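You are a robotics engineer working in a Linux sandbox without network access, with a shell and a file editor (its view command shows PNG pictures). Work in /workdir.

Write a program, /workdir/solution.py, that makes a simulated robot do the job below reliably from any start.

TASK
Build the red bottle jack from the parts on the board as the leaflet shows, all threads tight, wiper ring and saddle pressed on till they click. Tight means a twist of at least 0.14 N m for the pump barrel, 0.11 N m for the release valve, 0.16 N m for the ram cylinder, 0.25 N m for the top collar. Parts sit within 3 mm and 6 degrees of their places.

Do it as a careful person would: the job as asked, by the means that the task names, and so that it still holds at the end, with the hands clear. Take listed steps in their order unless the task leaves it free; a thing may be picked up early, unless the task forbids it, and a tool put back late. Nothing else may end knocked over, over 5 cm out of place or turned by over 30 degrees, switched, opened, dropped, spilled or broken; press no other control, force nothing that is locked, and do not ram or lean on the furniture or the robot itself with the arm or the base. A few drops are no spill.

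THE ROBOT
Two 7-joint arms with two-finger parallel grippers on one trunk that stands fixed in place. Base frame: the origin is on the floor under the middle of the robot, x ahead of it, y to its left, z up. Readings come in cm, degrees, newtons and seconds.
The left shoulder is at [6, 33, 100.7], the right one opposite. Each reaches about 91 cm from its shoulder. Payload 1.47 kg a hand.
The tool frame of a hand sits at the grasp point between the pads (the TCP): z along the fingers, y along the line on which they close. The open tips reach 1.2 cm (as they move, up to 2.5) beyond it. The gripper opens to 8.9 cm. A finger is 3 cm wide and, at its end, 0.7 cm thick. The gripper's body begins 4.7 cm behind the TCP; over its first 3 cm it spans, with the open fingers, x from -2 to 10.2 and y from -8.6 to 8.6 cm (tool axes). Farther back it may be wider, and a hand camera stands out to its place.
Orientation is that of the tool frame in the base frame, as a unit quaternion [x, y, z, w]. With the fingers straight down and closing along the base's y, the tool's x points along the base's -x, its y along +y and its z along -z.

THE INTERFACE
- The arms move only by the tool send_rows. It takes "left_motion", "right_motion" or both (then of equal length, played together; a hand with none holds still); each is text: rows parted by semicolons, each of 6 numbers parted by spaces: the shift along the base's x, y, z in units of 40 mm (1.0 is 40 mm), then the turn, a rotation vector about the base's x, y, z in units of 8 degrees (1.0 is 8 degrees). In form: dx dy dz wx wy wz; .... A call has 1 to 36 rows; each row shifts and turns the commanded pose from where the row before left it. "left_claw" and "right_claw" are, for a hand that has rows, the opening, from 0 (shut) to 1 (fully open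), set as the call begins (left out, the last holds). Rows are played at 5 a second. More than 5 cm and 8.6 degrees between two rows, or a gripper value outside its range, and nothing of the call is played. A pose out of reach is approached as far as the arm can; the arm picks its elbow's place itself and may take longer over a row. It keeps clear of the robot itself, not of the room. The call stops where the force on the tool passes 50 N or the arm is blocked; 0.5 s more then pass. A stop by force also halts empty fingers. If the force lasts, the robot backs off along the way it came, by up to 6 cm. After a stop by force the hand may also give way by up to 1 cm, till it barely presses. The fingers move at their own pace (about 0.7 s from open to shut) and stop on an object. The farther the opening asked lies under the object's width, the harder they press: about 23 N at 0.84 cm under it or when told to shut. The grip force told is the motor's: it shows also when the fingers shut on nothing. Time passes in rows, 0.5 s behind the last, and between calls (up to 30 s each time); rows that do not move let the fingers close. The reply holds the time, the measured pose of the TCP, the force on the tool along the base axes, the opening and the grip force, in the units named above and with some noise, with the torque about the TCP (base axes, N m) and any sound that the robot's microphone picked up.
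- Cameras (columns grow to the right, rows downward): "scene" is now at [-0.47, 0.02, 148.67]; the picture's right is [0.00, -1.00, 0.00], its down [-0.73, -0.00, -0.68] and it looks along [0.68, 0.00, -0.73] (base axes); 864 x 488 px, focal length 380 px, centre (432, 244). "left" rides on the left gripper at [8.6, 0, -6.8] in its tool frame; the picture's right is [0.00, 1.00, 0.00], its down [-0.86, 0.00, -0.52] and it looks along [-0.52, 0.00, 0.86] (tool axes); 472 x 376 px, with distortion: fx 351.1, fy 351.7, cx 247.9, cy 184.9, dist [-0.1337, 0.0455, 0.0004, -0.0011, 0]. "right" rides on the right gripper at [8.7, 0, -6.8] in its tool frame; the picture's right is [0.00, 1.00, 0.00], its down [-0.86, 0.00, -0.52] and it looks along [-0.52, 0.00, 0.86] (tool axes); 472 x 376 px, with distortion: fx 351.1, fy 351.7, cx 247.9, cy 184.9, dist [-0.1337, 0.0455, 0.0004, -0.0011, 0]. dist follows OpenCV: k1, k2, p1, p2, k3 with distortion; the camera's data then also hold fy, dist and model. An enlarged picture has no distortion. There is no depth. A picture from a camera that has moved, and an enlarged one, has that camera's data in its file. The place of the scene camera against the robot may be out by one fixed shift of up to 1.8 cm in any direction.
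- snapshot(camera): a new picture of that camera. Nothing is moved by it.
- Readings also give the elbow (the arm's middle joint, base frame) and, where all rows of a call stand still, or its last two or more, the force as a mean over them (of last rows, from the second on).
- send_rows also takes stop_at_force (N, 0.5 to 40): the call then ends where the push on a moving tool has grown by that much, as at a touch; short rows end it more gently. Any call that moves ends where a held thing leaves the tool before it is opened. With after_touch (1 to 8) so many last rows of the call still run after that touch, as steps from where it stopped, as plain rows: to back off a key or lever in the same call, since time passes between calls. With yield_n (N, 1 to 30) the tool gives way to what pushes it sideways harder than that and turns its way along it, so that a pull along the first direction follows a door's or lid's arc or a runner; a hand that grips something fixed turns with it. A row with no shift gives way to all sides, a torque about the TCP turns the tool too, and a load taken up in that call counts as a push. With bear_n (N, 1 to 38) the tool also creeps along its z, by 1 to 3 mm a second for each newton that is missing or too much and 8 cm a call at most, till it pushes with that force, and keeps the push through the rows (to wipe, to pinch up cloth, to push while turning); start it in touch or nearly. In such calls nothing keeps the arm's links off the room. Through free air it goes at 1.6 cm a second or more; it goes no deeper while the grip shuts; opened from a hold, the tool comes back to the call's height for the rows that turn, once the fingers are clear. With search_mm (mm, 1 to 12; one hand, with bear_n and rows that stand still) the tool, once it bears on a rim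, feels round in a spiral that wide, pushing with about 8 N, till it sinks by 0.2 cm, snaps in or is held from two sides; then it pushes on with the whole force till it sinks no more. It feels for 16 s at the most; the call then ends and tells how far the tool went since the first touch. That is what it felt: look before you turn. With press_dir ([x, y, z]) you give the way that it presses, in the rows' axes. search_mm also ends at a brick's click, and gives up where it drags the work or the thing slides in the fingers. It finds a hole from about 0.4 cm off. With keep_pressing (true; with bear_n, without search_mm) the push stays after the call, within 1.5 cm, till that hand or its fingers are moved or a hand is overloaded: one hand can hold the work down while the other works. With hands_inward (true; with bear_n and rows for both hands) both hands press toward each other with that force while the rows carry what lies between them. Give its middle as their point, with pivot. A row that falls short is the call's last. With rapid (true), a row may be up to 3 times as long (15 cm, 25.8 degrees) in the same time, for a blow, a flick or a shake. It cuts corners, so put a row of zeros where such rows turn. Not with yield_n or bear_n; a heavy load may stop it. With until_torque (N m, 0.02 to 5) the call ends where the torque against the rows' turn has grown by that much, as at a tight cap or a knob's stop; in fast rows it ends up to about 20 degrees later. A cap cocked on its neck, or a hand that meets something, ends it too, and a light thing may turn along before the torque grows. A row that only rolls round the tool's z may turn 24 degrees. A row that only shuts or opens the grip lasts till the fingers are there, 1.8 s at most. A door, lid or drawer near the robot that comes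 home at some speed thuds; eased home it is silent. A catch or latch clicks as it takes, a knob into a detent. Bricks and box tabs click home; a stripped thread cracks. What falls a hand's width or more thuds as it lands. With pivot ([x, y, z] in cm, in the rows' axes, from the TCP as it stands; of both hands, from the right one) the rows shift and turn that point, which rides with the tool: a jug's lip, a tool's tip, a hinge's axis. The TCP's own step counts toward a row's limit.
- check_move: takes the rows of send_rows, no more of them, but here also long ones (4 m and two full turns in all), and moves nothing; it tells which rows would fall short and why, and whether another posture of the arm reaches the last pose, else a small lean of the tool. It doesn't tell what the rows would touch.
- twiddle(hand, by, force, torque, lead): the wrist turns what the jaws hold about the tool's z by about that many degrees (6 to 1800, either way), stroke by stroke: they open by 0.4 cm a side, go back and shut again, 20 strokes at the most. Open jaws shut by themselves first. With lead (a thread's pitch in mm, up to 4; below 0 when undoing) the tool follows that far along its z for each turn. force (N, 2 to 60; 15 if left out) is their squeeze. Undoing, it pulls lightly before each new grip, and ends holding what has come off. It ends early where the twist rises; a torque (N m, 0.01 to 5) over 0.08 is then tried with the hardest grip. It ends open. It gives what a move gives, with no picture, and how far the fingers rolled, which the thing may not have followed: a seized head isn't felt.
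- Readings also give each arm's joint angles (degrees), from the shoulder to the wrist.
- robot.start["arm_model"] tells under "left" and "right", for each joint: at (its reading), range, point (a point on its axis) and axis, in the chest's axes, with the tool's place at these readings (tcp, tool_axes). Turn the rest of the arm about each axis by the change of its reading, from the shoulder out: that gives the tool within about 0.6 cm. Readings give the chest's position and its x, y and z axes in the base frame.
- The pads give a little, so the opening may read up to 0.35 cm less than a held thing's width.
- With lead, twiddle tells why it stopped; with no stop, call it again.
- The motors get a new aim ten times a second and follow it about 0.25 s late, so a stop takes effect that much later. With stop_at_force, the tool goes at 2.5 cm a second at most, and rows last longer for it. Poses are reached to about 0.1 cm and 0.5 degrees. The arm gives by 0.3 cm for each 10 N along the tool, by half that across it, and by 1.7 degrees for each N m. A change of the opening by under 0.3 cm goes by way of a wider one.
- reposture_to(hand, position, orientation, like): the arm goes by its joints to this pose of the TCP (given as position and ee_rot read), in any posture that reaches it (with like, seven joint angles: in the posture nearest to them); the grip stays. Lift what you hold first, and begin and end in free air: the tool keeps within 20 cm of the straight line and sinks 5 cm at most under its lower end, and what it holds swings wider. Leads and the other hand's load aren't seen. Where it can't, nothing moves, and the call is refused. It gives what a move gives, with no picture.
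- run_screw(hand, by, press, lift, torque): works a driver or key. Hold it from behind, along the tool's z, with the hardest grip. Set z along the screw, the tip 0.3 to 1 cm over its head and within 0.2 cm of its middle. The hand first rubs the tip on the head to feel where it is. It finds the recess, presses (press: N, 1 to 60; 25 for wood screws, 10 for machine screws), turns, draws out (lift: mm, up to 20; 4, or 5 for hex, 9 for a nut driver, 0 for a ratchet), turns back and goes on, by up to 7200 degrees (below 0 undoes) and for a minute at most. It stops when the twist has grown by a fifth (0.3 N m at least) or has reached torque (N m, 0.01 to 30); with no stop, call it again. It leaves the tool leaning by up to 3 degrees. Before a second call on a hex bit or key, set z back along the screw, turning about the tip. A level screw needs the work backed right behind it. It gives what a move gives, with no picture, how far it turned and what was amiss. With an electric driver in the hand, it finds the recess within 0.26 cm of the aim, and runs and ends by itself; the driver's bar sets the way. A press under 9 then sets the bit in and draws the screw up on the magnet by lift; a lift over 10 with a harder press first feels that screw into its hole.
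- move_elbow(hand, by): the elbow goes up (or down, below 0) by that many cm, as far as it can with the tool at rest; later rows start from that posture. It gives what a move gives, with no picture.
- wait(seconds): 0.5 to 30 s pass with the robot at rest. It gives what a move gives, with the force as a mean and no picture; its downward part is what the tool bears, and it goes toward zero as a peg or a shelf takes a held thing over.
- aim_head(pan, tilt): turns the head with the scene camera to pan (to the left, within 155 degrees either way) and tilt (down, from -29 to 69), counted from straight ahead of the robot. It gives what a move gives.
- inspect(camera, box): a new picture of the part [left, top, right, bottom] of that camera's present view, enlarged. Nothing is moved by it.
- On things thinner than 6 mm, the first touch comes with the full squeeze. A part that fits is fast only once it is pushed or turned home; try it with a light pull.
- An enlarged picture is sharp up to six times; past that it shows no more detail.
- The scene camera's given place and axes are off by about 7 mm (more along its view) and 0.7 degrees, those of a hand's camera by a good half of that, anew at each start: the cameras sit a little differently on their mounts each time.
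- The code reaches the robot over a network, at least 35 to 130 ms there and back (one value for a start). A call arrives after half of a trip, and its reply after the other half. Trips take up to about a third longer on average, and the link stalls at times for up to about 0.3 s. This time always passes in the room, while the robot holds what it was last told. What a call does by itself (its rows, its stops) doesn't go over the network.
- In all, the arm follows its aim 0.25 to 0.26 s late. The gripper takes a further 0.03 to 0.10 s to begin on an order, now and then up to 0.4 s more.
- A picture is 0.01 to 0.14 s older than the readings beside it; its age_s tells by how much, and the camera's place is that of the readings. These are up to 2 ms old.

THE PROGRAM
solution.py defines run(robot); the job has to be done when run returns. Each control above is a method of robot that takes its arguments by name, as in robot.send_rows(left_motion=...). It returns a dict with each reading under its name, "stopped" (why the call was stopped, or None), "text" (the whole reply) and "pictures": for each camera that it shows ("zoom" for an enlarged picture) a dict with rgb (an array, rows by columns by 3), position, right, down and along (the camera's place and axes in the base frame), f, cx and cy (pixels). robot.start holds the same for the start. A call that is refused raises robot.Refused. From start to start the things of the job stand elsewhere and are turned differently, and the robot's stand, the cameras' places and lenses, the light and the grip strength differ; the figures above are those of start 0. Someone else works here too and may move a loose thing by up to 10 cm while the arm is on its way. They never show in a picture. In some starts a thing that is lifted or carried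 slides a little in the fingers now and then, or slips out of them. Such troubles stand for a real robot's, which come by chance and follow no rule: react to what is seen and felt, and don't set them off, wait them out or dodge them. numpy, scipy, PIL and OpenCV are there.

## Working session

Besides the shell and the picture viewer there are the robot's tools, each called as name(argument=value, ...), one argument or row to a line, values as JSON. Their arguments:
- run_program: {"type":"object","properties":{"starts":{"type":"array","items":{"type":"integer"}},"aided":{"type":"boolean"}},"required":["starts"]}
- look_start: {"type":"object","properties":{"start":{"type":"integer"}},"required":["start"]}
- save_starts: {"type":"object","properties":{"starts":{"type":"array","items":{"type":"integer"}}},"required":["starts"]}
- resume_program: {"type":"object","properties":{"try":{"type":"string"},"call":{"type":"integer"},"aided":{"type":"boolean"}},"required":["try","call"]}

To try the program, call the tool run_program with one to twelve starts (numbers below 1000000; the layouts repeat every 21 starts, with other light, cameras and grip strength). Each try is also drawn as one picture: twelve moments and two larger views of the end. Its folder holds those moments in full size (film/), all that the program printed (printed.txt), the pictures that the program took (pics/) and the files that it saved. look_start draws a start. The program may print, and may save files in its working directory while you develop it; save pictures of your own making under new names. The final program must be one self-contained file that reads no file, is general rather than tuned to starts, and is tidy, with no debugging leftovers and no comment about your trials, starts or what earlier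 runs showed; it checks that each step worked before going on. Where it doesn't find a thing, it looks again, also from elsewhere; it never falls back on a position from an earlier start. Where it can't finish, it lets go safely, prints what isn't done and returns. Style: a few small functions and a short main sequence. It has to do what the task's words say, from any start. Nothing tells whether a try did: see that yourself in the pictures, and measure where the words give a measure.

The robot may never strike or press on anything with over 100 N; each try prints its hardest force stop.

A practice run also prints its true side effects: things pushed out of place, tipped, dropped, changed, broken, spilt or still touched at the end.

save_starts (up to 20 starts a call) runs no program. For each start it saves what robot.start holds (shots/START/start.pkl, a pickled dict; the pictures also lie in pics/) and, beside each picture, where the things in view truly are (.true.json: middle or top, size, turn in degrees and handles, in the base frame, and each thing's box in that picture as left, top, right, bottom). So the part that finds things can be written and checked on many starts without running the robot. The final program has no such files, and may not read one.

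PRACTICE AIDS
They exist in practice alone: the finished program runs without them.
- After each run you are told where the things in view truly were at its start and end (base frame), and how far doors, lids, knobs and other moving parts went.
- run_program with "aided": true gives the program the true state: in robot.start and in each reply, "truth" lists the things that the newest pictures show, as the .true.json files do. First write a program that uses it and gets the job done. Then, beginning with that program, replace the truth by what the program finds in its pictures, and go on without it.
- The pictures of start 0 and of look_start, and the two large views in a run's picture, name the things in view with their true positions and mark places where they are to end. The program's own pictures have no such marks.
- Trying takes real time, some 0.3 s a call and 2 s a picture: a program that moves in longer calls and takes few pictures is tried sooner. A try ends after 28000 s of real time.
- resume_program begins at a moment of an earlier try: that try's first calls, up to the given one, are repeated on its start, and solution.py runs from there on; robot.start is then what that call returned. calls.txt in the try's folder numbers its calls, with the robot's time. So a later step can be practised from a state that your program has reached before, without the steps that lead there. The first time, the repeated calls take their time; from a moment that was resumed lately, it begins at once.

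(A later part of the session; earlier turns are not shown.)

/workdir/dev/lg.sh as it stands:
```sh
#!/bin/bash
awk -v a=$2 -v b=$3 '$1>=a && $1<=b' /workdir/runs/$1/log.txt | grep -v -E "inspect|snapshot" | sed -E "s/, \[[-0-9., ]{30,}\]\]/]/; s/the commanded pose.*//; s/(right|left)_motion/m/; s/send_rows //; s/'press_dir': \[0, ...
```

```bash
cd /workdir; cat dev/src/a_base.py dev/src/b_parts.py dev/src/g_site.py
```

```text
"""Build the red bottle jack as its leaflet shows.

Lengths are in cm and angles in degrees. Poses are 4x4 matrices in the board frame: its origin is on
the board's top under the middle of the jack's base, x points to the back, y to the left and z up.
A part's own frame has its origin at its foot and z along its axis.
"""
import contextlib
import copy
import itertools
import re
from collections import Counter, namedtuple
from functools import cache, cached_property, partial

import cv2
import numpy as np
from scipy import ndimage, optimize
from scipy.spatial.transform import Rotation


class Trouble(Exception):
    """Something did not go as planned."""


# ---------------------------------------------------------------- geometry

UP = np.array([0.0, 0.0, 1.0])


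def shift(x, y=0.0, z=0.0):
    xyz = np.stack(np.broadcast_arrays(x, y, z), -1)
    pose = np.tile(np.eye(4), xyz.shape[:-1] + (1, 1))
    pose[..., :3, 3] = xyz
    return pose


def turn(x=0.0, y=0.0, z=0.0):
    vector = np.stack(np.broadcast_arrays(x, y, z), -1)
    pose = np.tile(np.eye(4), vector.shape[:-1] + (1, 1))
    matrix = Rotation.from_rotvec(vector.reshape(-1, 3), degrees=True).as_matrix()
    pose[..., :3, :3] = matrix.reshape(vector.shape + (3,))
    return pose


def inverse(pose):
    return np.linalg.inv(pose)


def carry(pose, points):
    """Points (n, 3) of a frame, as seen from outside; pose may be a stack of poses."""
    return np.asarray(points, float) @ np.swapaxes(pose[..., :3, :3], -1, -2) + pose[..., None, :3, 3]


def length(vectors):
    return np.sqrt(np.einsum('...i,...i', vectors, vectors))


def unit(vectors):
    return vectors / (length(vectors)[..., None] + 1e-9)


def wrap(angle):
    return (angle + 180) % 360 - 180


def heading(vector):
    return np.degrees(np.arctan2(vector[..., 1], vector[..., 0]))


def angle_between(a, b):
    return np.degrees(np.arccos(np.clip((unit(a) * unit(b)).sum(-1), -1, 1)))


def rotation_vector(pose):
    return Rotation.from_matrix(pose[..., :3, :3]).as_rotvec(degrees=True)


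def lean_to(axis):
    """The shortest rotation vector that takes the vertical to this axis."""
    return unit(np.cross(UP, axis) + [1e-6, 0, 0]) * angle_between(UP, axis)[..., None]


def raised(pose, height):
    return shift(0, 0, height) @ pose


def swung(pose, centre, angle):
    """The pose turned about the vertical through a point."""
    return shift(*centre) @ turn(z=angle) @ shift(*-centre) @ pose


def best(matches):
    """Of (score, thing) pairs, the one with the highest score."""
    return max(matches, key=lambda match: match[0])


def grid(*values):
    return [a.ravel() for a in np.meshgrid(*values, indexing='ij')]


@cache
def rounded_rectangle(x, y, radius, spacing):
    """Evenly spaced points round a widened rectangle, and the way outward at each."""
    angle = np.radians(np.r_[0:361:5] + 2.5)
    outward = np.c_[np.cos(angle), np.sin(angle), 0 * angle]
    corners = np.sign(outward) * [x, y, 0] + radius * outward
    run = np.r_[0, length(np.diff(corners, axis=0)).cumsum()]
    stops = np.linspace(0, run[-1], max(12, int(run[-1] / spacing)), endpoint=False)
    points = np.transpose([np.interp(stops, run, values) for values in corners.T])
    return points, unit(np.cross(np.roll(points, -1, 0) - np.roll(points, 1, 0), UP))


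class Solid:
    """A box over the ranges x, y, z, widened sideways by a radius (so also a cylinder), with a bore along z."""

    def __init__(self, x, y, z, radius=0.0, bore=0.0, colour=None, bevel=0.1):
        low, high = np.array([np.broadcast_to(span, 2) for span in (x, y, z)], float).T
        self.pose, self.half = shift(*(low + high) / 2), (high - low) / 2
        self.radius, self.bore, self.colour, self.bevel = radius, bore, colour, bevel
        self.size = self.half + [radius, radius, 0]

    def at(self, pose):
        moved = copy.copy(self)
        moved.pose = pose @ self.pose
        return moved

    def grown(self, margin):
        return Solid(*np.outer(self.half + margin * UP, (-1, 1)), self.radius + margin).at(self.pose)

    def local(self, points):
        return (points - self.pose[:3, 3]) @ self.pose[:3, :3]

    def distance(self, points, hollow=True):
        local = self.local(points)
        x, y, z = (np.abs(local) - self.half).T
        side = np.sqrt(x.clip(0) ** 2 + y.clip(0) ** 2) + np.maximum(x, y).clip(max=0) - self.radius
        if self.bore and hollow:
            side = np.maximum(side, self.bore - length(local[..., :2]))
        return np.sqrt(side.clip(0) ** 2 + z.clip(0) ** 2) + np.maximum(side, z).clip(max=0)

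    def hides(self, points, eye, margin):
        start = self.local(points)
        ray, size = self.local(eye) - start + 1e-9, self.size + margin - 0.3 * self.bevel
        one, two = (-size - start) / ray, (size - start) / ray
        enter, leave = np.minimum(one, two).max(1).clip(0), np.maximum(one, two).min(1).clip(max=1)
        if not self.half[:2].any():
            speed = length(ray[:, :2])
            nearest = -(start * ray)[:, :2].sum(1) / speed ** 2
            miss = length((start + nearest[:, None] * ray)[:, :2])
            chord = np.sqrt((size[0] ** 2 - miss ** 2).clip(0)) / speed
            enter, leave = np.maximum(enter, nearest - chord), np.minimum(leave, nearest + chord)
        widest = np.maximum(*[length((start + t[:, None] * ray)[:, :2]) for t in (enter, leave)])
        return (enter < leave) & ((widest > self.bore - margin) | (self.bore == 0))

    def rim(self, spacing):
        return rounded_rectangle(*self.half[:2], self.radius, spacing)

    def balls(self):
        """Rows (x, y, z, radius) of spheres that fill the solid."""
        radius = self.size.min()
        steps = [np.linspace(-room, room, 1 + int(np.ceil(1.6 * room / max(radius, 0.55) - 0.01))) for room in self.size - radius]
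        centres = carry(self.pose, np.transpose(grid(*steps)))
        return np.c_[centres, np.full(len(centres), radius)]

    def outline(self, eye, spacing):
        """Points on the edges that are seen from the eye, and the way outward at each."""
        eye, points, outward = self.local(eye), [], []
        walls = [(1, *self.rim(spacing))] + [(-1, *rounded_rectangle(0, 0, self.bore, spacing))] * (self.bore > 0)
        for (facing, rim, side), end in itertools.product(walls, (-UP, UP)):
            side, edge = facing * side, rim + end * self.half
            on_side, on_end = ((eye - edge) * side).sum(1), (eye - edge) @ end
            normal = unit(on_end[:, None] * side - on_side[:, None] * end) * np.sign(on_end)[:, None]
            rounding = np.where((on_side * on_end < 0)[:, None], normal - side - end, -0.8 * side)
            shown = (on_side > 0) | (on_end > 0)
            points.append((edge + self.bevel * (facing > 0) * rounding)[shown])
            outward.append(normal[shown])
        rim, _ = self.rim(self.size[0] / 15)
        bearing = np.angle(1 - (rim[:, 0] + 1j * rim[:, 1]) / (eye[0] + 1j * eye[1] + 1e-9))
        heights = np.arange(spacing / 2 - self.half[2], self.half[2] - spacing / 4, spacing)[:, None] * UP
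        for sign in (-1, 1) * bool(np.ptp(bearing) < 2.5):
            foot = rim[np.argmax(sign * bearing)]
            points.append(foot + heights)
            outward.append(0 * heights + sign * unit(np.cross(UP, foot - eye)))
        return carry(self.pose, np.vstack(points)), np.vstack(outward) @ self.pose[:3, :3].T


def distance(solids, points, far=3.0):
    """The signed distance from each point to the nearest solid, as far as it is under `far`."""
    flat = points.reshape(-1, 3)
    nearest, (x, y, z) = np.full(len(flat), far), flat.T.copy()
    low, high = flat.min(0, initial=np.inf), flat.max(0, initial=-np.inf)
    for solid in solids:
        extent = np.abs(solid.pose[:3, :3]) @ solid.size + far
        start, end = solid.pose[:3, 3] - extent, solid.pose[:3, 3] + extent
        if np.all(end > low) and np.all(start < high):
            near = np.flatnonzero((x > start[0]) & (x < end[0]) & (y > start[1]) & (y < end[1]) & (z < end[2]))
            nearest[near] = np.minimum(nearest[near], solid.distance(flat[near]))
    return nearest.reshape(points.shape[:-1])


def hidden(solids, points, eye, margin=-0.02):
    return np.any([solid.hides(points, eye, margin) for solid in solids] + [np.zeros(len(points), bool)], axis=0)


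# ---------------------------------------------------------------- the parts and the board

BENCH, BENCH_EDGE = -1.4, -18.0


Heights = namedtuple('Heights', 'clear entry free seated')


class Part:
    """A part's shape, and how it is fitted.

    It is held by the piece numbered `hold` and goes on the base at `y`. On the way down its foot passes these
    heights: clear of all below, at the entry of its seat, far enough in to be let go or screwed, and seated.
    Where the hand has too little room, it may be let go higher by one of the `drops`.
    A reversible part looks the same from both ends."""

    def __init__(self, name, pieces, heights, y=0.0, hold=-1, twist=0.0, clicks=False, drops=(0,), reversible=False, holder=None):
        self.name, self.pieces, self.heights, self.y = name, pieces, Heights(*heights), y
        self.twist, self.clicks, self.drops, self.reversible, self.holder = twist, clicks, drops, reversible, holder
        self.handle, self.fastens = pieces[hold], bool(twist or clicks)
        self.width, self.round = 2 * self.handle.size[1], self.handle.radius > 0
        self.height = max(piece.pose[2, 3] + piece.half[2] for piece in pieces)
        self.ends = np.outer((0, self.height), UP)
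        self.spacing = np.clip(self.height / 12, 0.25, 0.5)
        self.skin = np.vstack([carry(piece.pose, piece.rim(0.9)[0] + z * UP) for piece in pieces
                               for z in np.linspace(-1, 1, 3 + int(2 * piece.half[2])) * piece.half[2]])

    def seat(self, height, spin=89):
        """The part's pose over its seat. A wing that is put in with this spin ends up along the base."""
        return shift(0, self.y, height) @ turn(z=spin)

    def is_over_seat(self, pose):
        return length(pose[:2, 3] - (0, self.y)) < 0.35 and angle_between(pose[:3, 2], UP) < 6

    def is_engaged(self, pose):
        """Whether the part is so far in that it only needs turning or pressing."""
        return self.fastens and self.is_over_seat(pose) and pose[2, 3] < self.heights.free + 0.35

    def middle(self, pose):
        return pose[..., :3, 3] + pose[..., :3, 2] * self.height / 2

    def reversed(self, pose):
        return pose @ shift(0, 0, self.height) @ turn(x=180)

    def look_alikes(self, pose):
        """The pose, and others that are easily mistaken for it: end for end, or with the wing turned."""
        mirrored = shift(0, 0, np.linspace(self.height, 2 * self.handle.pose[2, 3], 0 if self.reversible else 4))
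        return [*pose @ turn(z=np.arange(0, 1 if self.round else 180, 30)), *pose @ mirrored @ turn(x=180)]

    def solids(self, pose):
        return [piece.at(pose) for piece in self.pieces]


def tube(low, high, radius, bore, colour, bevel=0.12):
    return Solid(0, 0, (low, high), radius, bore, colour, bevel)


def post(x, y, long, wide, high, bore=0.0):
    return Solid((x - long / 2, x + long / 2), (y - wide / 2, y + wide / 2), (0, high), bore=bore)


PARTS = [
    Part('check valve', [tube(0.26, 0.38, 0.75, 0, 'yellow', 0), tube(1.42, 1.54, 0.75, 0, 'yellow', 0),
                         tube(0, 1.8, 0.74, 0, 'yellow', 0.2)],
         (3.4, 3.4, 2.9, 0.8), y=-5.2, drops=(0, 0.35, 0.6, 0.9), reversible=True),
    Part('pump barrel', [tube(0, 0.6, 0.78, 0.55, 'steel'), tube(0.6, 2.2, 1.2, 0.55, 'steel'), tube(2.2, 4.6, 1.03, 0.58, 'steel')],
         (3.4, 3.4, 3.24, 2.78), y=-5.2, twist=0.14),
    Part('pump plunger', [tube(0, 3.5, 0.52, 0, 'steel'), tube(3.5, 5.4, 0.83, 0, 'black', 0.25)],
         (7.4, 7.4, 5.5, 3.8), y=-5.2),
    Part('release valve', [tube(0, 2.5, 0.45, 0, 'steel'), Solid((-1.5, 1.5), (-0.3, 0.3), (2.5, 4.1), colour='yellow')],
         (2.0, 2.0, 1.28, 0.83), y=5.2, twist=0.11, holder=shift(-8.5, 12.2) @ turn(z=90)),
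    Part('ram cylinder', [tube(0, 11.2, 1.5, 1.15, 'steel')],
         (3.3, 3.3, 2.46, 2.0), twist=0.16, reversible=True),
    Part('tank seal', [tube(0, 0.6, 2.8, 2.42, 'black')],
         (13.2, 3.3, 2.6, 2.0), reversible=True, holder=shift(-8, 20.5, 1.2)),
    Part('oil tank', [tube(0, 9.6, 2.7, 2.43, 'red')],
         (13.2, 3.3, 2.6, 2.6), reversible=True),
    Part('ram', [tube(0, 14.2, 1.1, 0, 'steel'), tube(12.9, 14.2, 1.1, 0.58, 'steel'), tube(0.25, 0.85, 1.11, 0, 'blue', 0)],
         (13.2, 13.2, 3.0, 2.0), hold=0, holder=shift(1, -12.8)),
    Part('top collar', [tube(0, 1.2, 2.8, 1.5, 'red'), tube(1.2, 2.5, 2.15, 1.15, 'red')],
         (16.25, 15.2, 12.7, 12.18), hold=0, twist=0.25),
    Part('wiper ring', [tube(0, 0.9, 1.6, 1.15, 'blue', 0.2)],
         (16.25, 16.25, 14.68, 14.68), clicks=True, reversible=True, holder=shift(-9.3, 4.5, 1.2)),
    Part('saddle', [tube(0, 1.3, 0.55, 0, 'steel'), tube(1.3, 2.3, 1.5, 0, 'black', 0.22), tube(2.29, 2.3, 1.08, 0.88, 'black', 0)],
         (16.25, 16.25, 15.0, 15.0), hold=1, clicks=True),
]
WIPER_RING = PARTS[-2]
BASE = [Solid((-2.7, 2.7), (-5.8, 5.8), (0, 0.7), 1.2), Solid((-2.1, 2.1), (-5.45, 5.45), (0.7, 2), 1.2),
        Solid(0, 0, (2, 3.3), 2.35, 1.55), Solid(0, -5.2, (2, 3.4), 1.3, 0.83), Solid(0, 5.2, (1.99, 2), 0.55, bevel=0)]
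HOLDERS = [post(-9.3, -4, 2.3, 2.3, 1, 0.65), post(-8.5, -17.5, 3, 3, 0.4, 0.85), post(-8.5, -23.2, 2.5, 2.5, 1.8, 0.62),
           post(1, -12.8, 3.7, 3.7, 2, 1.2), post(1, 13, 4.5, 4.5, 1.2, 1.6), post(-8.5, 12.2, 2.5, 2.5, 1.4, 0.6),
           *[post(-9.3, 4.5 + y, 3.8, 0.8, 1.2) for y in (-1.1, 1.1)],
           *[post(-8, 20.5 + y, 6.2, 0.8, 1.2) for y in (-1.8, 1.8)],
           *[post(x, 0, 1, 10.4, 0.6) for x in (-4.5, 4.5)], *[post(0, y, 5, 1, 0.6) for y in (-7.6, 7.6)]]
BENCH_TOP = Solid((BENCH_EDGE, 80), (-150, 150), (BENCH - 5, BENCH))
BACK_OF_BENCH = Solid((27, 80), (-150, 150), (BENCH, 10))
BOARD = Solid((-13.5, 6.5), (-28, 28), (BENCH + 0.2, 0))
VICE = [Solid((-15.3, -6), (-49.5, -35.5), (BENCH, 0), 1.5), Solid((-15, -4.3), (-47.2, -37.8), (0, 5.6)),
        Solid((-18, -10.5), (-48.6, -36.4), (7, 11.3)), Solid((-23, -14), (-46, -39), (0, 9)),
        Solid((-24.3, -23.1), (-51, -34), (2.6, 3.8))]
ROOM_FOR_LEAFLET = Solid((-12, 8), (30, 85), (BENCH, 24))
LEAFLET = [Solid((-9.6, 9.6), (-21, 21), (BENCH, BENCH + 0.3)),
           Solid((0, 0.4), (-21, 21), (0, 30)).at(shift(-9.6, 0, BENCH) @ turn(y=28))]


# ---------------------------------------------------------------- the workplace

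class Site:
    """The robot at the bench, and all that it has seen there."""

    def __init__(self, robot):
        self.robot, self.sounds = robot, []
        self.arms = [Arm(robot, name, self.sounds) for name in ('left', 'right')]
        self.from_robot, self.faces_board = np.eye(4), False
        self.finders = {camera: View(camera, picture) for camera, picture in robot.start['pictures'].items()}
        self.mounts, self.board_colours = dict.fromkeys(self.finders, np.eye(4)), {}
        self.lenses = {arm.name: inverse(arm.pose) @ self.finders[arm.name].given for arm in self.arms}
        self.leaflet = [ROOM_FOR_LEAFLET]
        self.poses, self.fitted, self.caught, self.shunned = {}, [], set(), []
        self.turned, self.misses = Counter(), Counter()
        self.clutter = np.full((2, 2, 2), 9.0)

    def reframe(self, origin, views=()):
        """Count all poses from a new origin."""
        change = inverse(origin)
        for member in (self, *self.arms):
            member.from_robot = change @ member.from_robot
        for view in views:
            view.pose, view.blockers = change @ view.pose, [solid.at(change) for solid in view.blockers]

    def jack(self):
        return [solid for part in self.fitted for solid in part.solids(self.poses[part])]

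    def solids(self, without=None):
        parts = [solid for part, pose in self.poses.items() if part is not without for solid in part.solids(pose)]
        return [BENCH_TOP, BOARD, *VICE, *self.leaflet, *HOLDERS, *BASE, *parts]

    def clearance(self, centres, radii, arm, without, far):
        """The free room round spheres that ride with an arm: up to the known things, and up to the loose clutter."""
        solids = self.solids(without) + [BACK_OF_BENCH] + [solid.grown(3) for solid in self.other(arm).solids()]
        room = np.empty(centres.shape[:-1])
        for chosen, radius in ((radii < 1.2, 1.2), (radii >= 1.2, 7.2)):
            room[:, chosen] = distance(solids, centres[:, chosen], radius + far)
        cells = np.moveaxis((centres - FIELD[0]) / CELL, -1, 0)
        return room - radii, ndimage.map_coordinates(self.clutter, cells, order=0, cval=9.0) - radii

    def other(self, arm):
        return self.arms[arm is self.arms[0]]

    def snapshot(self, camera):
        return self.view(camera, self.robot.snapshot(camera=camera))

    def view(self, camera, reply):
        view = View(camera, *reply['pictures'].values())
        view.pose = self.from_robot @ view.given @ self.mounts[camera]
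        view.blockers = [solid for arm in self.arms for solid in arm.solids() if solid.distance(view.eye) > 1]
        view.board_colour = self.board_colours.get(camera)
        return view

    def close_ups(self, points, cameras=('scene', 'left', 'right'), margin=1.5):
        """Enlarged pictures of some points, by each camera that has them in view."""
        self.finders['scene'].pose = self.from_robot @ self.finders['scene'].given
        for arm in self.arms:
            self.finders[arm.name].pose = arm.pose @ self.lenses[arm.name]
        views = []
        for finder in map(self.finders.get, cameras):
            pixels, size = finder.pixels(points), finder.rgb.shape[1::-1]
            border = margin * finder.focal[0] / length(points.mean(0) - finder.eye) + 8
            box = np.clip([pixels.min(0) - border, pixels.max(0) + border], 0, size).astype(int)
            if finder.shows(points).mean() > 0.1:
                views.append(self.view(finder.camera, self.robot.inspect(camera=finder.camera, box=box.ravel().tolist())))
        return views

    def map_clutter(self, views):
        """Note how far each point is from the unknown things that lie round the board."""
        heights = relief(views)
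        known = distance([solid for solid in self.solids() if solid is not BENCH_TOP], GROUND + heights[..., None] * UP) < 0.9
        known |= (BOARD.distance(GROUND.reshape(-1, 3)).reshape(heights.shape) < 0.5) | (GROUND[..., 0] < BENCH_EDGE + 1)
        heights = ndimage.grey_opening(np.where(known, BENCH, heights), 3)
        filled = (heights[..., None] > np.arange(*FIELD[:, 2], CELL)) & (heights[..., None] > BENCH + 0.3)
        self.clutter = CELL * (ndimage.distance_transform_edt(~filled) - ndimage.distance_transform_edt(filled))
        self.heights = heights  # DEV
```

```bash
cd /workdir; dev/lg.sh 033_start233 228 275 230; ls runs/033_start233/ov | head -60 | tr '\n' ' '
```

```text
228 t326.7 {m: 2r stop_at_force: 6} [[54.17 -3.34 92.7] [0.4 -0.8 0.0] [0.02 -0.01 0.0] 2.38] []
229 t328.9 {m: 8r stop_at_force: 5} [[54.02 -3.22 90.63] [0.5 -0.6 -0.3] [0.02 0.02 0.0] 2.38] []
230 t329.8 {m: 1r stop_at_force: 6} [[54.14 -3.33 90.52] [-0.8 0.2 -0.2] [0.02 -0.01 0.03] 2.38] []
231 t330.8 {m: 1r right_claw: 0.0} [[54.14 -3.33 90.53] [0.3 0.6 -0.2] [0.01 0.01 -0.02] 1.47] []
232 t332.6 {m: 6r stop_at_force: 10} [[54.07 -3.36 93.09] [0.2 0.3 -0.4] [0.01 0.0 -0.03] 1.47] []
233 t332.6 check_move {m: 24r}  [every row is in reach]
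234 t334.4 {m: 5r} [[54.07 -3.34 106.43] [0.2 -0.4 0.6] [0.0 0.02 0.0] 1.47] []
235 t337.9 {m: 10r stop_at_force: 7} [[58.13 2.26 106.5] [0.2 0.3 -0.1] [0.0 -0.01 0.0] 1.47] []
236 t344.3 {m: 9r stop_at_force: 7} [[60.34 4.98 95.54] [0.3 0.4 -0.2] [-0.02 0.01 0.0] 1.47] []
237 t345.1 {m: 1r} [[60.35 5.0 95.51] [0.7 -0.5 0.3] [0.0 -0.01 -0.05] 1.47] []
241 t347.5 {m: 2r} [[60.34 4.97 95.43] [0.4 0.1 0.5] [0.01 -0.02 -0.01] 1.47] []
242 t348.3 {m: 1r} [[60.34 4.97 95.43] [-0.3 0.5 0.8] [0.0 -0.03 0.0] 1.47] []
246 t351.4 {m: 6r stop_at_force: 10} [[60.2 5.04 97.98] [-0.1 -0.6 -0.5] [0.03 -0.01 -0.02] 1.47] []
247 t352.6 {m: 2r} [[60.2 5.01 97.94] [-0.3 -1.0 0.4] [-0.02 -0.02 0.0] 1.47] []
248 t356.1 {m: 30r stop_at_force: 3} [[60.17 5.12 93.12] [-0.9 0.0 0.3] [-0.01 -0.01 0.0] 1.47] ["stopped in row 14 (right hand): the force on the tool changed by as much as was asked; 
249 t357.1 {m: 1r right_claw: 0.2674157303370786} [[60.18 5.13 93.13] [-0.2 0.5 -0.6] [0.01 -0.03 -0.01] 2.44] []
250 t358.3 {m: 3r} [[60.1 5.16 96.58] [0.4 0.9 -0.2] [-0.02 -0.02 0.01] 2.44] []
251 t360.7 {m: 9r stop_at_force: 7} [[60.11 5.06 100.62] [0.0 -0.2 -0.2] [-0.01 0.01 -0.02] 2.44] []
252 t360.7 check_move {m: 36r}  [every row is in reach]
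253 t362.0 {m: 2r} [[60.12 5.01 103.8] [0.0 -0.6 -1.2] [-0.04 0.01 -0.02] 2.44] []
254 t366.3 {m: 9r stop_at_force: 7} [[56.08 -2.39 107.14] [-0.2 0.0 -0.8] [-0.02 -0.05 0.01] 2.44] []
255 t369.1 {m: 11r} [[51.12 -11.73 111.52] [-0.3 0.4 -0.2] [-0.02 -0.05 0.02] 2.44] []
256 t371.7 {m: 10r} [[46.69 -20.13 115.21] [-1.0 0.3 1.1] [-0.02 0.03 -0.03] 2.44] []
257 t374.3 {m: 10r} [[42.65 -27.62 118.59] [0.7 1.0 0.3] [-0.01 0.03 0.02] 2.44] []
258 t375.7 {m: 1r right_claw: 1.0} [[42.66 -27.61 118.59] [-0.1 0.2 0.1] [0.01 -0.02 0.01] 8.88] []
268 t375.7 check_move {m: 36r}  [every row is in reach]
269 t380.6 {m: 13r} [[41.15 27.36 115.71] [-0.2 -0.4 0.5] [0.0 0.0 -0.01] 8.88] []
270 t383.8 {m: 13r} [[48.58 13.74 111.94] [0.0 0.3 -0.5] [0.05 0.02 0.02] 8.88] []
271 t387.0 {m: 13r} [[55.49 1.17 108.45] [0.5 -0.1 -0.4] [0.01 0.02 0.02] 8.88] []
272 t387.8 {m: 1r} [[55.48 1.2 108.46] [1.0 -0.3 0.0] [0.01 0.0 0.0] 8.88] []
274 t387.8 check_move {m: 16r}  [every row is in reach]
275 t390.4 {m: 8r} [[58.81 2.53 108.09] [0.4 0.6 -0.5] [-0.01 0.01 0.01] 8.88] []
001_examine.jpg 001_examine.pkl 002_examine.jpg 002_examine.pkl 003_around.jpg 003_around.pkl 004_examine.jpg 004_examine.pkl 005_examine.jpg 005_examine.pkl 006_examine.jpg 006_examine.pkl 007_examine.jpg 007_examine.pkl 008_examine.jpg 008_examine.pkl 009_examine.jpg 009_examine.pkl 010_around.jpg 010_around.pkl 011_examine.jpg 011_examine.pkl 012_examine.jpg 012_examine.pkl 013_examine.jpg 013_examine.pkl 014_still.jpg 014_still.pkl 015_take.jpg 015_take.pkl 016_held.jpg 016_held.pkl 017_still.jpg 017_still.pkl 018_take.jpg 018_take.pkl 019_held.jpg 019_held.pkl 020_held.jpg 020_held.pkl 021_still.jpg 021_still.pkl 022_examine.jpg 022_examine.pkl 023_around.jpg 023_around.pkl 024_tipped.jpg 024_tipped.pkl 025_examine.jpg 025_examine.pkl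 026_examine.jpg 026_examine.pkl 027_around.jpg 027_around.pkl 028_examine.jpg 028_examine.pkl 029_examine.jpg 029_examine.pkl 030_examine.jpg 030_examine.pkl 
```

```bash
cd /workdir; cat dev/src/c_arm.py dev/src/e_fit.py dev/src/f_find.py
```

```text
# ---------------------------------------------------------------- the arms

FINGERS_DOWN = turn(x=180)
OPEN = 8.9
LENS, LENS_AXIS = np.array([8.66, 0, -6.8]), np.array([-0.5168, 0, 0.8561])
UPPER_ARM, FOREARM, WRIST_OFFSET, HAND_LENGTH = 29.8, 35.1, 7.6, 24.7
FULL_STRETCH = 63.7


def tip_reach(opening):
    """How far the finger tips lie beyond the TCP: their linkage swings them forward as they close."""
    return np.sqrt(5.5 ** 2 - (opening / 2 - 0.9) ** 2) - 3.0


def hand_solids(opening, play=0.0):
    """The fingers with room to open by `play`, their linkage, the body, the camera and the wrist, in the tool frame."""
    tip, inner, outer = tip_reach(opening), opening / 2, (opening + play) / 2
    finger = [Solid((-1.5, 1.5), (inner, outer + 0.68), (tip - 4.1, tip)),
              Solid((-1.0, 1.0), (inner, outer + 1.4), (tip - 4.5, tip - 0.9)),
              Solid((-1.0, 1.0), (inner, outer + 2.3), (tip - 6, tip - 3.3)),
              Solid((-1.6, 1.6), (inner + 0.5, 5.8 + 0.72 * outer), (-9, tip - 4.8)),
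              Solid((1.0, 2.7), (-4.2, 4.2), (-6.3, -4.6))]
    body = [Solid((-2.4, 2.4), (-5.2, 5.2), (-9.8, -5)), Solid((-3.8, 3.8), (-4.8, 4.8), (-15.5, -7.9)),
            Solid((7.2, 11.4), (-2.1, 2.1), (-10.2, -6)), Solid((4, 8), (-1.5, 1.5), (-12.5, -9.5)),
            Solid((-5.7, -2.5), (-1.9, 1.9), (-12.4, -8.1)), Solid(0, 0, (-30, -13), 4.4)]
    return finger + [solid.at(turn(z=180)) for solid in finger] + body


@cache
def hand_balls(opening, play=0.0):
    """Rows (x, y, z, radius) of spheres that cover the hand, with the corners of its pads."""
    outer = (opening + play) / 2 + 0.6
    corners = grid((-1.42, 1.42), (-outer, -opening / 2, opening / 2, outer), tip_reach(opening), 0)
    return np.vstack([np.transpose(corners)] + [solid.balls() for solid in hand_solids(opening, play)])


def tool_pose(point, lean, roll):
    """The tool at a point, leaning by a level rotation vector, with its camera toward the heading `roll`."""
    return shift(*np.moveaxis(point, -1, 0)) @ turn(*np.moveaxis(lean, -1, 0)) @ turn(z=roll) @ FINGERS_DOWN


def viewing_pose(target, lean, roll, reach):
    """A tool pose whose camera looks at the target from so far away."""
    return tool_pose(target, lean, roll) @ shift(*-(LENS + np.multiply.outer(reach, LENS_AXIS)).T)


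class Arm:
    """One arm: its last readings in the board frame, a model of its reach, and checked moves."""

    def __init__(self, robot, name, sounds):
        self.robot, self.name, self.sounds = robot, name, sounds
        self.side = 1 if name == 'left' else -1
        self.from_robot = np.eye(4)
        self.mount = np.add(robot.start['chest position'], robot.start['arm_model'][name]['point'][0])
        self.reply = robot.start
        self.part = self.held = self.width = self.parked_joints = None

    def reading(self, what):
        return np.array(self.reply[f'{self.name}_{what}'], float)

    @property
    def pose(self):
        pose = shift(*self.reading('position'))
        pose[:3, :3] = Rotation.from_quat(self.reading('ee_rot')).as_matrix()
        return self.from_robot @ pose

    @property
    def shoulder(self):
        return carry(self.from_robot, [self.mount])[0]

    @property
    def elbow(self):
        return carry(self.from_robot, [self.reading('elbow')])[0]

    @property
    def opening(self):
        return float(self.reading('gripper_width'))

    @property
    def force(self):
        return self.from_robot[:3, :3] @ self.reading('wrist_force')

    @property
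    def foot(self):
        """Where the foot of the held part is."""
        return (self.pose @ self.held)[:3, 3]

    def posture(self, poses):
        """Wrist, elbow, stretch, and the last two joints' angles that the arm roughly takes at tool poses."""
        axis = poses[..., :3, 2]
        back = poses[..., :3, 3] - HAND_LENGTH * axis
        elbow = self.shoulder
        for _ in range(2):
            inward = unit(np.cross(axis, np.cross(elbow - back, axis)))
            wrist = back + WRIST_OFFSET * inward
            stretch, line = length(wrist - self.shoulder), unit(wrist - self.shoulder)
            along = np.clip((UPPER_ARM ** 2 - FOREARM ** 2 + stretch ** 2) / (2 * stretch), -UPPER_ARM, UPPER_ARM)
            across = unit(np.cross(UP, line))
            out = np.cross(line, across)
            elbow = self.shoulder + along[..., None] * line + (np.sqrt(UPPER_ARM ** 2 - along ** 2) - 7)[..., None] * out
        roll = np.degrees(np.arctan2(-(inward * poses[..., :3, 1]).sum(-1), -(inward * poses[..., :3, 0]).sum(-1)))
        return wrist, elbow, stretch, angle_between(wrist - elbow, axis), roll

    def strain(self, poses):
        """Zero for easy poses, rising toward the arm's limits, and infinite beyond them."""
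        _, _, stretch, bend, roll = self.posture(poses)
        excess = np.stack([(stretch - 61) / (FULL_STRETCH - 61), (28 - stretch) / 8, (np.abs(roll) - 135) / 28,
                           (55 - bend) / 25, (bend - 135) / 20]).clip(0)
        return np.where(excess.max(0) > 1, np.inf, (excess ** 2).sum(0))

    def coordinates(self, pose):
        """Position, lean and roll of a pose; the roll is counted the way the last joint can turn."""
        lean = lean_to(-pose[:3, 2])
        roll = heading((turn(*-lean) @ pose)[:3, 0])
        middle = heading(pose[:3, 3] - self.shoulder) + self.posture(pose)[4]
        return np.r_[pose[:3, 3], lean, middle + wrap(roll - middle)]

    def path(self, stops, step=3.0, swing=7.5):
        """Closely spaced poses through the stops."""
        poses = [stops[0][None]]
        for a, b in itertools.pairwise(map(self.coordinates, stops)):
            d = b - a
            count = int(max(length(d[:3]) / step, 1.05 * np.hypot(length(d[3:6]), d[6]) / swing)) + 1
            while True:
                c = np.linspace(a, b, count + 1)
                leg = tool_pose(c[:, :3], c[:, 3:6], c[:, 6])
                if length(rotation_vector(leg[1:] @ inverse(leg[:-1]))).max() <= swing:
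                    break
                count += 1
            poses.append(leg[1:])
        return np.concatenate(poses)

    def rows(self, poses):
        """The steps between poses, in the robot's axes and the rows' units."""
        stretch = self.posture(poses)[2]
        if stretch.max() > max(FULL_STRETCH + 0.6, stretch[0] + 0.1):
            raise Trouble(f'the {self.name} arm would have to stretch too far')
        poses = inverse(self.from_robot) @ poses
        return np.c_[np.diff(poses[:, :3, 3], axis=0) / 4, rotation_vector(poses[1:] @ inverse(poses[:-1])) / 8]

    def motion(self, rows):
        return {f'{self.name}_motion': ';'.join(' '.join(f'{v:.4f}' for v in row) for row in rows)}

    def send(self, rows, opening=None, **options):
        if opening is not None:
            options[f'{self.name}_claw'] = float(np.clip(opening / OPEN, 0, 1))
        self.listen(self.robot.send_rows(**self.motion(rows), **options))
        return self.reply['stopped']

    def listen(self, reply):
        self.reply = reply
        self.sounds += re.findall(r'\w+', ' '.join(re.findall(r'heard:(.*)', reply['text'])))

    def rest(self, rows=1, opening=None, **options):
        return self.send(np.zeros((rows, 6)), opening, **options)

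    def within_reach(self, poses):
        """The poses, drawn toward the shoulder where they would stretch the arm too far."""
        for _ in range(10):
            excess = (self.posture(poses)[2] - FULL_STRETCH + 0.1).clip(0)
            if excess.max() < 0.02:
                break
            poses = shift(*(unit(self.shoulder - poses[..., :3, 3]).T * 1.1 * excess)[:2]) @ poses
        return poses

    def can_follow(self, poses):
        try:
            rows = self.rows(poses[np.linspace(0, len(poses) - 1, min(len(poses), 37)).round().astype(int)])
            return 'every row is in reach' in self.robot.check_move(**self.motion(rows))['text']
        except (Trouble, self.robot.Refused):
            return False

    def raise_elbow(self):
        """The elbow drifts sideways as the arm moves; keep it on top, clear of the bench."""
        across = unit(np.cross(UP, self.posture(self.pose)[0] - self.shoulder))
        if abs((self.elbow - self.shoulder) @ across) > 8:
            with contextlib.suppress(self.robot.Refused):
                self.listen(self.robot.move_elbow(hand=self.name, by=25))

    def reposture(self, pose):
        """Go by the joints to a pose or a little above it, in the posture of the first parking; tell whether there was a way."""
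        joints = self.reading('joint angles') if self.parked_joints is None else self.parked_joints
        for goal in inverse(self.from_robot) @ raised(pose, np.arange(0, 3, 0.5)):
            trace('REPOSTURE', self.reading('joint angles'), joints)  # DEV
            with contextlib.suppress(self.robot.Refused):
                self.listen(self.robot.reposture_to(hand=self.name, position=goal[:3, 3].tolist(), like=joints.tolist(),
                                                    orientation=Rotation.from_matrix(goal[:3, :3]).as_quat().tolist()))
                return True
        return False

    def follow(self, poses, wary=False):
        """Go through the poses; the wary steps are slow, and end at a touch."""
        rows = self.rows(poses)
        for slow, steps in itertools.groupby(zip(np.broadcast_to(wary, len(rows)), rows), key=lambda step: step[0]):
            stretch = [piece for _, row in steps for piece in ([row] if length(row[:3]) < 1.2 else [row / 2] * 2)]
            for some in np.array_split(stretch, 1 + len(stretch) // 15):
                self.raise_elbow()
                stopped = self.send(some, **{'stop_at_force': 7} if slow else {})
                if stopped or 'out of reach' in self.reply['text']:
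                    raise Trouble(f'the {self.name} arm did not get there ({stopped or "out of reach"})')

    def go(self, *stops, step=3.0):
        poses = self.within_reach(self.path([self.pose, *stops], step))
        self.follow(np.vstack([[self.pose], poses[1:]]))
        if length((poses[-1] - self.pose)[:3, 3]) > 0.4:
            self.follow(self.path([self.pose, poses[-1]]))

    def feel(self, goal, force, step=0.4):
        """Go toward a pose, and tell whether something was touched on the way."""
        rows = self.rows(self.path([self.pose, goal], step))
        return any(self.send(rows[first:first + 36], stop_at_force=force) for first in range(0, len(rows), 36))

    def solids(self):
        links = [Solid(0, 0, (-5, length(end - self.elbow) + 5), 5.5).at(shift(*self.elbow) @ turn(*lean_to(end - self.elbow)))
                 for end in (self.shoulder, self.posture(self.pose)[0])]
        return links + [solid.at(self.pose) for solid in hand_solids(self.opening)]

    def settle(self, goal, point=(0, 0, 2.5), within=0.06):
        """Correct what the joints' friction leaves over at a point of the tool; tell whether something was touched."""
        for gain in (1, 0.8, 0.6, 0.6, 0.6, 0.6):
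            if length(carry(goal, [point]) - carry(self.pose, [point]))[0] < within:
                break
            if self.send(gain * self.rows(self.path([self.pose, goal], 0.3)), stop_at_force=6):
                return True
        return False

    def parking_pose(self, work):
        """Beside the robot and out of the other arm's way, with the hand's camera on the work."""
        bearing = heading(self.shoulder - work) - 25 * self.side
        lean = carry(turn(z=bearing), [[0, 30, 0]])[0]
        return self.within_reach(viewing_pose(work + 4 * UP, lean, bearing, np.clip(length(self.shoulder - work) - 19, 60, 78)))


# ---------------------------------------------------------------- fitting shapes to pictures

LEVEL, UPRIGHT = np.eye(6)[[0, 1, 5]], np.eye(6)[[0, 1, 2, 5]]


def visible_edges(pieces, pose, view, others, spacing):
    """Points of a shape's outline that a view can show, and the way outward at each, in the shape's frame."""
    eye = carry(inverse(pose), [view.eye])[0]
    points, outward = map(np.vstack, zip(*[piece.outline(eye, spacing) for piece in pieces]))
    seen = ~hidden(pieces, points, eye)
    seen[seen] = view.shows(carry(pose, points[seen]), others)
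    return points[seen], outward[seen]


def nearest_edges(view, points, outward, reach):
    """For each point of an outline, how far outward the picture has an edge, and how clear that is."""
    step = np.maximum(0.6 * length(points - view.eye)[:, None] / view.focal[0], reach / 5)
    middle = view.pixels(points)
    across = view.pixels(points + step * outward) - middle
    along = view.pixels(points + step * unit(np.cross(outward, points - view.eye))) - middle
    line = (middle[:, None] + np.arange(-13, 14)[:, None] * across[:, None]).astype('f4')
    tones = sum(sample(view.tones, line + side * along[:, None].astype('f4')) for side in (-1.5, 1.5))
    slope = length(tones[:, 4:] + tones[:, 3:-1] - tones[:, 1:-3] - tones[:, :-4]) / (tones[..., :1].mean(1) + 40)
    before, here, after = slope[:, :-2], slope[:, 1:-1], slope[:, 2:]
    clear = (here > before) * (here >= after) * here ** 2 / (here * slope.max(1, keepdims=True) + 0.15 ** 2)
    best = np.arange(len(points)), (clear * np.exp(-np.arange(-10, 11) ** 2 / 50)).argmax(1)
    between = (after[best] - before[best]) / (4 * here[best] - 2 * before[best] - 2 * after[best] + 1e-9)
    return (best[1] - 10 + between.clip(-1, 1)) * step[:, 0], clear[best]


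def fit(pieces, pose, views, others, reaches, spacing, freedom=np.eye(6), doubt=6.0):
    """Move a shape from a guess till its outline lies on the pictures' edges; gives (the share that does, the pose).

    Each round looks for edges within one of the reaches. The rows of freedom are the twists it may use.
    The share counts a length `doubt` of outline as missed, so that a glimpse proves little."""
    centre = [np.mean([piece.pose[:3, 3] for piece in pieces], axis=0)]
    for count, reach in enumerate(reaches):
        if count % 3 == 0:
            edges = [(view, *visible_edges(pieces, pose, view, others, spacing)) for view in views]
        placed = [(view, carry(pose, points), outward @ pose[:3, :3].T) for view, points, outward in edges if len(points)]
        if not placed:
            return 0.0, pose
        points, outward, offset, clear = map(np.concatenate, zip(*[(*edge[1:], *nearest_edges(*edge, reach)) for edge in placed]))
        middle = carry(pose, centre)[0]
        effect, change = np.c_[outward, np.cross(points - middle, outward)] @ freedom.T, np.zeros(len(freedom))
        for scale in (2, 1, 0.5, 0.4):
            weight = clear / (1 + ((offset - effect @ change) / (scale * reach)) ** 2) ** 2
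            change = np.linalg.solve(effect.T * weight @ effect + 0.2 * np.eye(len(change)), effect.T * weight @ offset)
        twist = change @ freedom
        pose = shift(*middle + twist[:3]) @ turn(*np.degrees(twist[3:])) @ shift(*-middle) @ pose
    fit.last = carry(inverse(pose), points), outward @ pose[:3, :3], offset - effect @ change, clear  # DEV
    return np.sum(clear * np.exp(-0.5 * ((offset - effect @ change) / (0.8 * reach)) ** 2)) / (len(points) + doubt / spacing), pose


# ---------------------------------------------------------------- finding things

COLOURS = ('red', 'blue', 'yellow', 'steel', 'black')
FIELD = np.array([[-21.0, -42.0, BENCH], [27.0, 42.0, 15.0]])
CELL = 0.3
GROUND = np.dstack(np.meshgrid(*[np.arange(low, high - 0.01, CELL) for low, high in FIELD.T[:2]], [0], indexing='ij'))


def ramp(values, low, high):
    return np.clip((values - low) / (high - low), 0, 1)


def colour_layers(view):
    """How well each pixel fits each of the parts' colours, judged against the board's own colour."""
    red, green, blue = np.moveaxis(np.log(cv2.GaussianBlur(view.rgb.astype('f4'), (0, 0), 1) + 12) - view.board_colour, -1, 0)
    reddish, yellowish, light = red - green, green - blue, (red + green) / 2
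    is_blue = ramp(red - blue, -0.65, -0.85)
    grey = ramp(red - blue, 0, -0.5) * (1 - is_blue)
    layers = [ramp(reddish, 0.22, 0.45), is_blue, ramp(red - blue, 0.06, 0.2) * (yellowish > 0), grey, grey * ramp(light, 0, -0.9)]
    return (255 * np.dstack(layers)).astype('u1')


def sweep(views, pictures, heights, cell):
    """For each height, the sum of the views' pictures as they fall on that level of the field."""
    rows, columns, _ = np.rint(np.ptp(FIELD, axis=0) / cell).astype(int)
    pictures = [picture * view.unblocked[..., None] for view, picture in zip(views, pictures)]
    for z in heights:
        level = np.array([[0, cell, FIELD[0, 0]], [cell, 0, FIELD[0, 1]], [0, 0, z], [0, 0, 1]])
        yield sum(cv2.warpPerspective(picture, view.matrix @ inverse(view.pose)[:3] @ level, (columns, rows),
                                      flags=cv2.INTER_LINEAR | cv2.WARP_INVERSE_MAP).astype('f4', copy=False)
                  for view, picture in zip(views, pictures))


def colour_volume(views):
    """For each colour and each point of the field, the share of the views that show that colour there."""
    pictures = (np.dstack([view.colours, view.unblocked]) for view in views)
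    levels = sweep(views, pictures, np.arange(*FIELD[:, 2], CELL), CELL)
    return np.stack([np.moveaxis(level[..., :-1] / (level[..., -1:] + 0.3), -1, 0).astype('u1') for level in levels], axis=1)


def fine_detail(view):
    """A picture's pattern at the scale of a few mm, evened out in strength, and its power."""
    scale = view.focal[0] / length(view.eye)
    smooth = cv2.GaussianBlur(np.log(view.rgb.astype('f4') + 12), (0, 0), 0.08 * scale)
    detail = smooth - cv2.GaussianBlur(smooth, (0, 0), 0.3 * scale)
    detail /= np.sqrt(cv2.GaussianBlur(length(detail) ** 2, (0, 0), 0.3 * scale) + 0.02 ** 2)[..., None]
    return np.dstack([detail, length(detail) ** 2])


def relief(views):
    """The height of each cell of the field: the level at which the views' fine detail agrees best."""
    heights, agreement = np.arange(BENCH, 6, 0.2), []
    for level in sweep(views, map(fine_detail, views), heights, CELL / 2):
        joint, own = (cv2.GaussianBlur(power, (0, 0), 2)[::2, ::2] for power in (length(level[..., :3]) ** 2, level[..., 3]))
        agreement.append((joint - own) / (own + 1))
    return ndimage.median_filter(np.where(np.max(agreement, 0) > 1.2, heights[np.argmax(agreement, 0)], BENCH), 5)


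def resting_places(fixtures):
    """The heights on which a part may rest, each with the cells of the field where it can."""
    x, y, _ = np.moveaxis(GROUND, -1, 0)
    free = (x > BENCH_EDGE) & (x < 22) & (np.abs(y) < 40) & (distance(fixtures + BASE, GROUND + 0.1 * UP) > 0.3)
    beyond = np.abs(BOARD.local(GROUND))[..., :2] - BOARD.half[:2]
    beyond = beyond.max(-1)
    return [(BENCH, free & (beyond > 0)), (0, free & (beyond < 1.5)),
            (1.2, free & (distance(HOLDERS, GROUND + UP) < 1.8)), (2, distance(BASE, GROUND + UP) < 0)]


def likely_poses(part, volume, places, tilt, headings):
    """The poses of one tilt at which the part's shape matches a lump of its colours, as (score, pose)."""
    size = np.max([piece.size for piece in part.pieces], axis=0) * [1, 1, 0] + 0.7
    points = np.random.default_rng(0).uniform(-size, size + part.height * UP, (4000, 3))
    gaps = np.array([piece.distance(points, hollow=piece.bore > part.height) for piece in part.pieces])
    inside, around = np.flatnonzero(gaps.min(0) < -0.08)[:40], np.flatnonzero(np.abs(gaps.min(0) - 0.45) < 0.2)[:80]
    colours = np.array([COLOURS.index(piece.colour) for piece in part.pieces])[gaps.argmin(0)]
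    rows, columns, margin = *volume.shape[2:], int(8.5 / CELL)
    padded = {colour: np.pad(volume[colour], ((0, 20), (margin, margin), (margin, margin)), 'edge') for colour in set(colours)}

    def mean(pose, chosen):
        both = carry(pose, np.vstack([points[chosen], points[chosen] * [-1, -1, 1]]))
        cells = np.rint((both - BENCH * UP) / CELL).astype(int) + [margin, margin, 0]
        above = [padded[colour][z, x:x + rows, y:y + columns] for colour, (x, y, z) in zip(np.tile(colours[chosen], 2), cells) if z > 0]
        return sum(above, np.zeros((rows, columns), 'u2')) / (255 * len(above))

    found = []
    for turned in turn(z=np.arange(headings) * 360 / headings + 90) @ turn(y=tilt) @ shift(0, 0, -part.height / 2):
        for floor, area in places:
            pose = raised(turned, floor - carry(turned, points[gaps.min(0) < 0])[:, 2].min())
            match = (mean(pose, inside) - 0.95 * mean(pose, around)) * area
            peaks = (match == cv2.dilate(match, np.ones((7, 7)))) & (match > 0.25 * match.max())
            order = np.argsort(-match[peaks])[:12]
            found += zip(match[peaks][order], shift(*GROUND[peaks][order].T) @ pose)
    return found


def standing_poses(part, views, places):
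    """Where the views show two upright edges as far apart as the part is wide, as (score, pose).

    This finds a polished shaft, which mirrors the colours round it."""
    feet = np.vstack([GROUND[area] + floor * UP for floor, area in places])
    axes = (feet[:, None] + np.linspace(*part.ends, 8)[1:-1]).astype('f4')
    total, count = 0, 12
    for view in views:
        middle = view.pixels(axes)
        across = view.pixels(axes + unit(np.cross(UP, feet - view.eye))[:, None]) - middle
        offsets = np.add.outer((-part.width / 2, part.width / 2), (-0.25, 0.25)).ravel()
        left, _, right = length(np.diff([sample(view.tones, middle + offset * across) for offset in offsets], axis=0))
        shown = sample(np.pad(view.unblocked, 1), middle + 1)
        total, count = total + (ramp(np.minimum(left, right), 8, 30) * shown).sum(1), count + shown.sum(1)
    chosen = np.argsort(-total / count)[:200]
    return zip((total / count)[chosen], shift(*feet[chosen].T))


def colour_contrast(part, pose, views, others):
    """How much better the part's colours fit just inside its outline than just outside."""
    steps = [np.zeros(1)]
    for view in views:
        points, outward = visible_edges(part.pieces, pose, view, others, 0.4)
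        eye = carry(inverse(pose), [view.eye])[0]
        if len(points):
            colour = np.array([COLOURS.index(piece.colour) for piece in part.pieces])[
                np.argmin([piece.distance(points - 0.15 * outward) for piece in part.pieces], axis=0)]
            inner, outer = (sample(view.colours, view.pixels(carry(pose, points + step * outward))) / 255 for step in (-0.18, 0.3))
            against_air = ~hidden(part.pieces, points + 0.3 * outward + 9 * unit(points - eye), eye)
            steps.append((inner - outer)[np.arange(len(points)), colour][against_air])
    return np.concatenate(steps).mean()


def square(part, pose):
    """The nearest pose in which the part stands upright or lies level."""
    lean, middle = lean_to(pose[:3, 2]), part.middle(pose)
    return shift(*middle) @ turn(*unit(lean) * 90 * np.rint(length(lean) / 90) - lean) @ shift(*-middle) @ pose


def match(part, guess, views, others, reaches, freedom=np.eye(6), doubt=6.0):
    """Fit a part from a guess; gives (a score in which edges and colours count, the pose)."""
    share, pose = fit(part.pieces, guess, views, others, reaches, part.spacing, freedom, doubt)
    return share + min(colour_contrast(part, pose, views, others), 0.5), pose


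def refine(part, guess, views, others):
    """Match a part at rest: it has to be in its seat or touch something, and most likely stands upright or lies level."""
    score, pose = match(part, guess, views, others, (0.5, 0.4, 0.3, 0.2, 0.15, 0.1))
    squared_score, squared = match(part, square(part, pose), views, others, (0.2, 0.15, 0.1), UPRIGHT)
    score, pose = best([(score, pose), (squared_score + 0.05, squared)])
    upright = right_way_round(part, pose, None)
    if part.is_over_seat(upright) and part.heights.seated - 0.4 < upright[2, 3] < part.heights.clear:
        return score, pose
    return score - 0.5 * ramp(abs(distance(others, carry(pose, part.skin)).min()), 0.15, 0.7), pose


def right_way_round(part, pose, former):
    """Of a reversible part: it points as it formerly did, or stands on its foot, or has toppled away from the board."""
    axis, away = pose[:3, 2], np.diff(BOARD.distance(carry(pose, part.ends)))[0] / part.height
    evidence = (0 if former is None else axis @ former[:3, 2]) + 0.5 * axis[2] + 0.2 * away
    return part.reversed(pose) if part.reversible and evidence < 0 else pose


def dropped(part, pose, others):
    """The pose moved up or down a little, till the part just rests on something."""
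    lifts = np.arange(-1.5, 0.5, 0.05)
    gaps = distance(others, carry(raised(pose, lifts), part.skin)).min(1)
    return raised(pose, lifts[np.argmax(gaps > -0.04)]) if gaps.max() > -0.04 else pose


def alike(part, pose, other):
    return length(part.middle(pose) - part.middle(other)) < 1 and angle_between(pose[:3, 2], other[:3, 2]) < 35


def distinct(part, matches):
    """The poses of (score, pose) matches, best first, without those that repeat a better one."""
    kept = []
    for _, pose in sorted(matches, key=lambda match: -match[0]):
        if not any(alike(part, pose, other) for other in kept):
            kept.append(pose)
            yield pose


def search(part, views, volume, places, others):
    """The best matches of a resting part in the views, as (score, pose)."""
    guesses, rough = [part.holder] * (part.holder is not None) + [part.seat(height) for height in set(part.heights)], []
    if part.height > 10:
        guesses += itertools.islice(distinct(part, standing_poses(part, views, places)), 3)
    for tilt, headings, count in ((0, 1, 8), (180, 1, 3), (25, 8, 3), (55, 12, 4), (88, 16 + 2 * int(part.height), 8)):
        poses = distinct(part, likely_poses(part, volume, places, tilt, headings))
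        guesses += itertools.islice((pose for pose in poses if distance(others, part.middle(pose)) > 0.2), count)
    for guess in guesses:
        useful = [view for view in views if view.shows(part.middle(guess)[None], others)[0]][:10]
        share, pose = fit(part.pieces, dropped(part, guess, others), useful, (), (0.6, 0.4, 0.2), 1.5 * part.spacing, LEVEL)
        rough.append((share + min(colour_contrast(part, pose, useful, ()), 0.5), pose))
    return [refine(part, pose, views, others) for pose in itertools.islice(distinct(part, rough), 6)]
```

```bash
cd /workdir; cat dev/mont.py; python3 dev/mont.py 1 1 runs/033_start233/ov/019_held.jpg runs/033_start233/ov/020_held.jpg; cat dev/ovl.py
```

```text
import sys
from PIL import Image
def mont(files,out,cols=2,scale=1.0):
    ims=[Image.open(f).convert('RGB') for f in files]
    if scale!=1: ims=[i.resize((int(i.width*scale),int(i.height*scale)),Image.LANCZOS) for i in ims]
    w=max(i.width for i in ims);h=max(i.height for i in ims)
    W=Image.new('RGB',(w*cols,h*((len(ims)+cols-1)//cols)))
    for k,i in enumerate(ims): W.paste(i,(w*(k%cols),h*(k//cols)))
    W.save(out)
if __name__=='__main__':
    mont(sys.argv[3:],'/tmp/m.png',int(sys.argv[1]),float(sys.argv[2]))
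from off import *
def loadov(f):
    d=pickle.load(open(f,'rb'));views=[]
    for v in d['views']:
        w=View.__new__(View);w.__dict__.update(v);w.rgb=cv2.imdecode(v['jpg'],1);w.blockers=[solid_from(b) for b in v['blockers']];views.append(w)
    d['views']=views;d['others']=[solid_from(b) for b in d['others']];d['part']=PN[d['part']];return d
def ov(run,n): return loadov(glob.glob(f'/workdir/runs/{run}/ov/{n:03}_*.pkl')[0])
```

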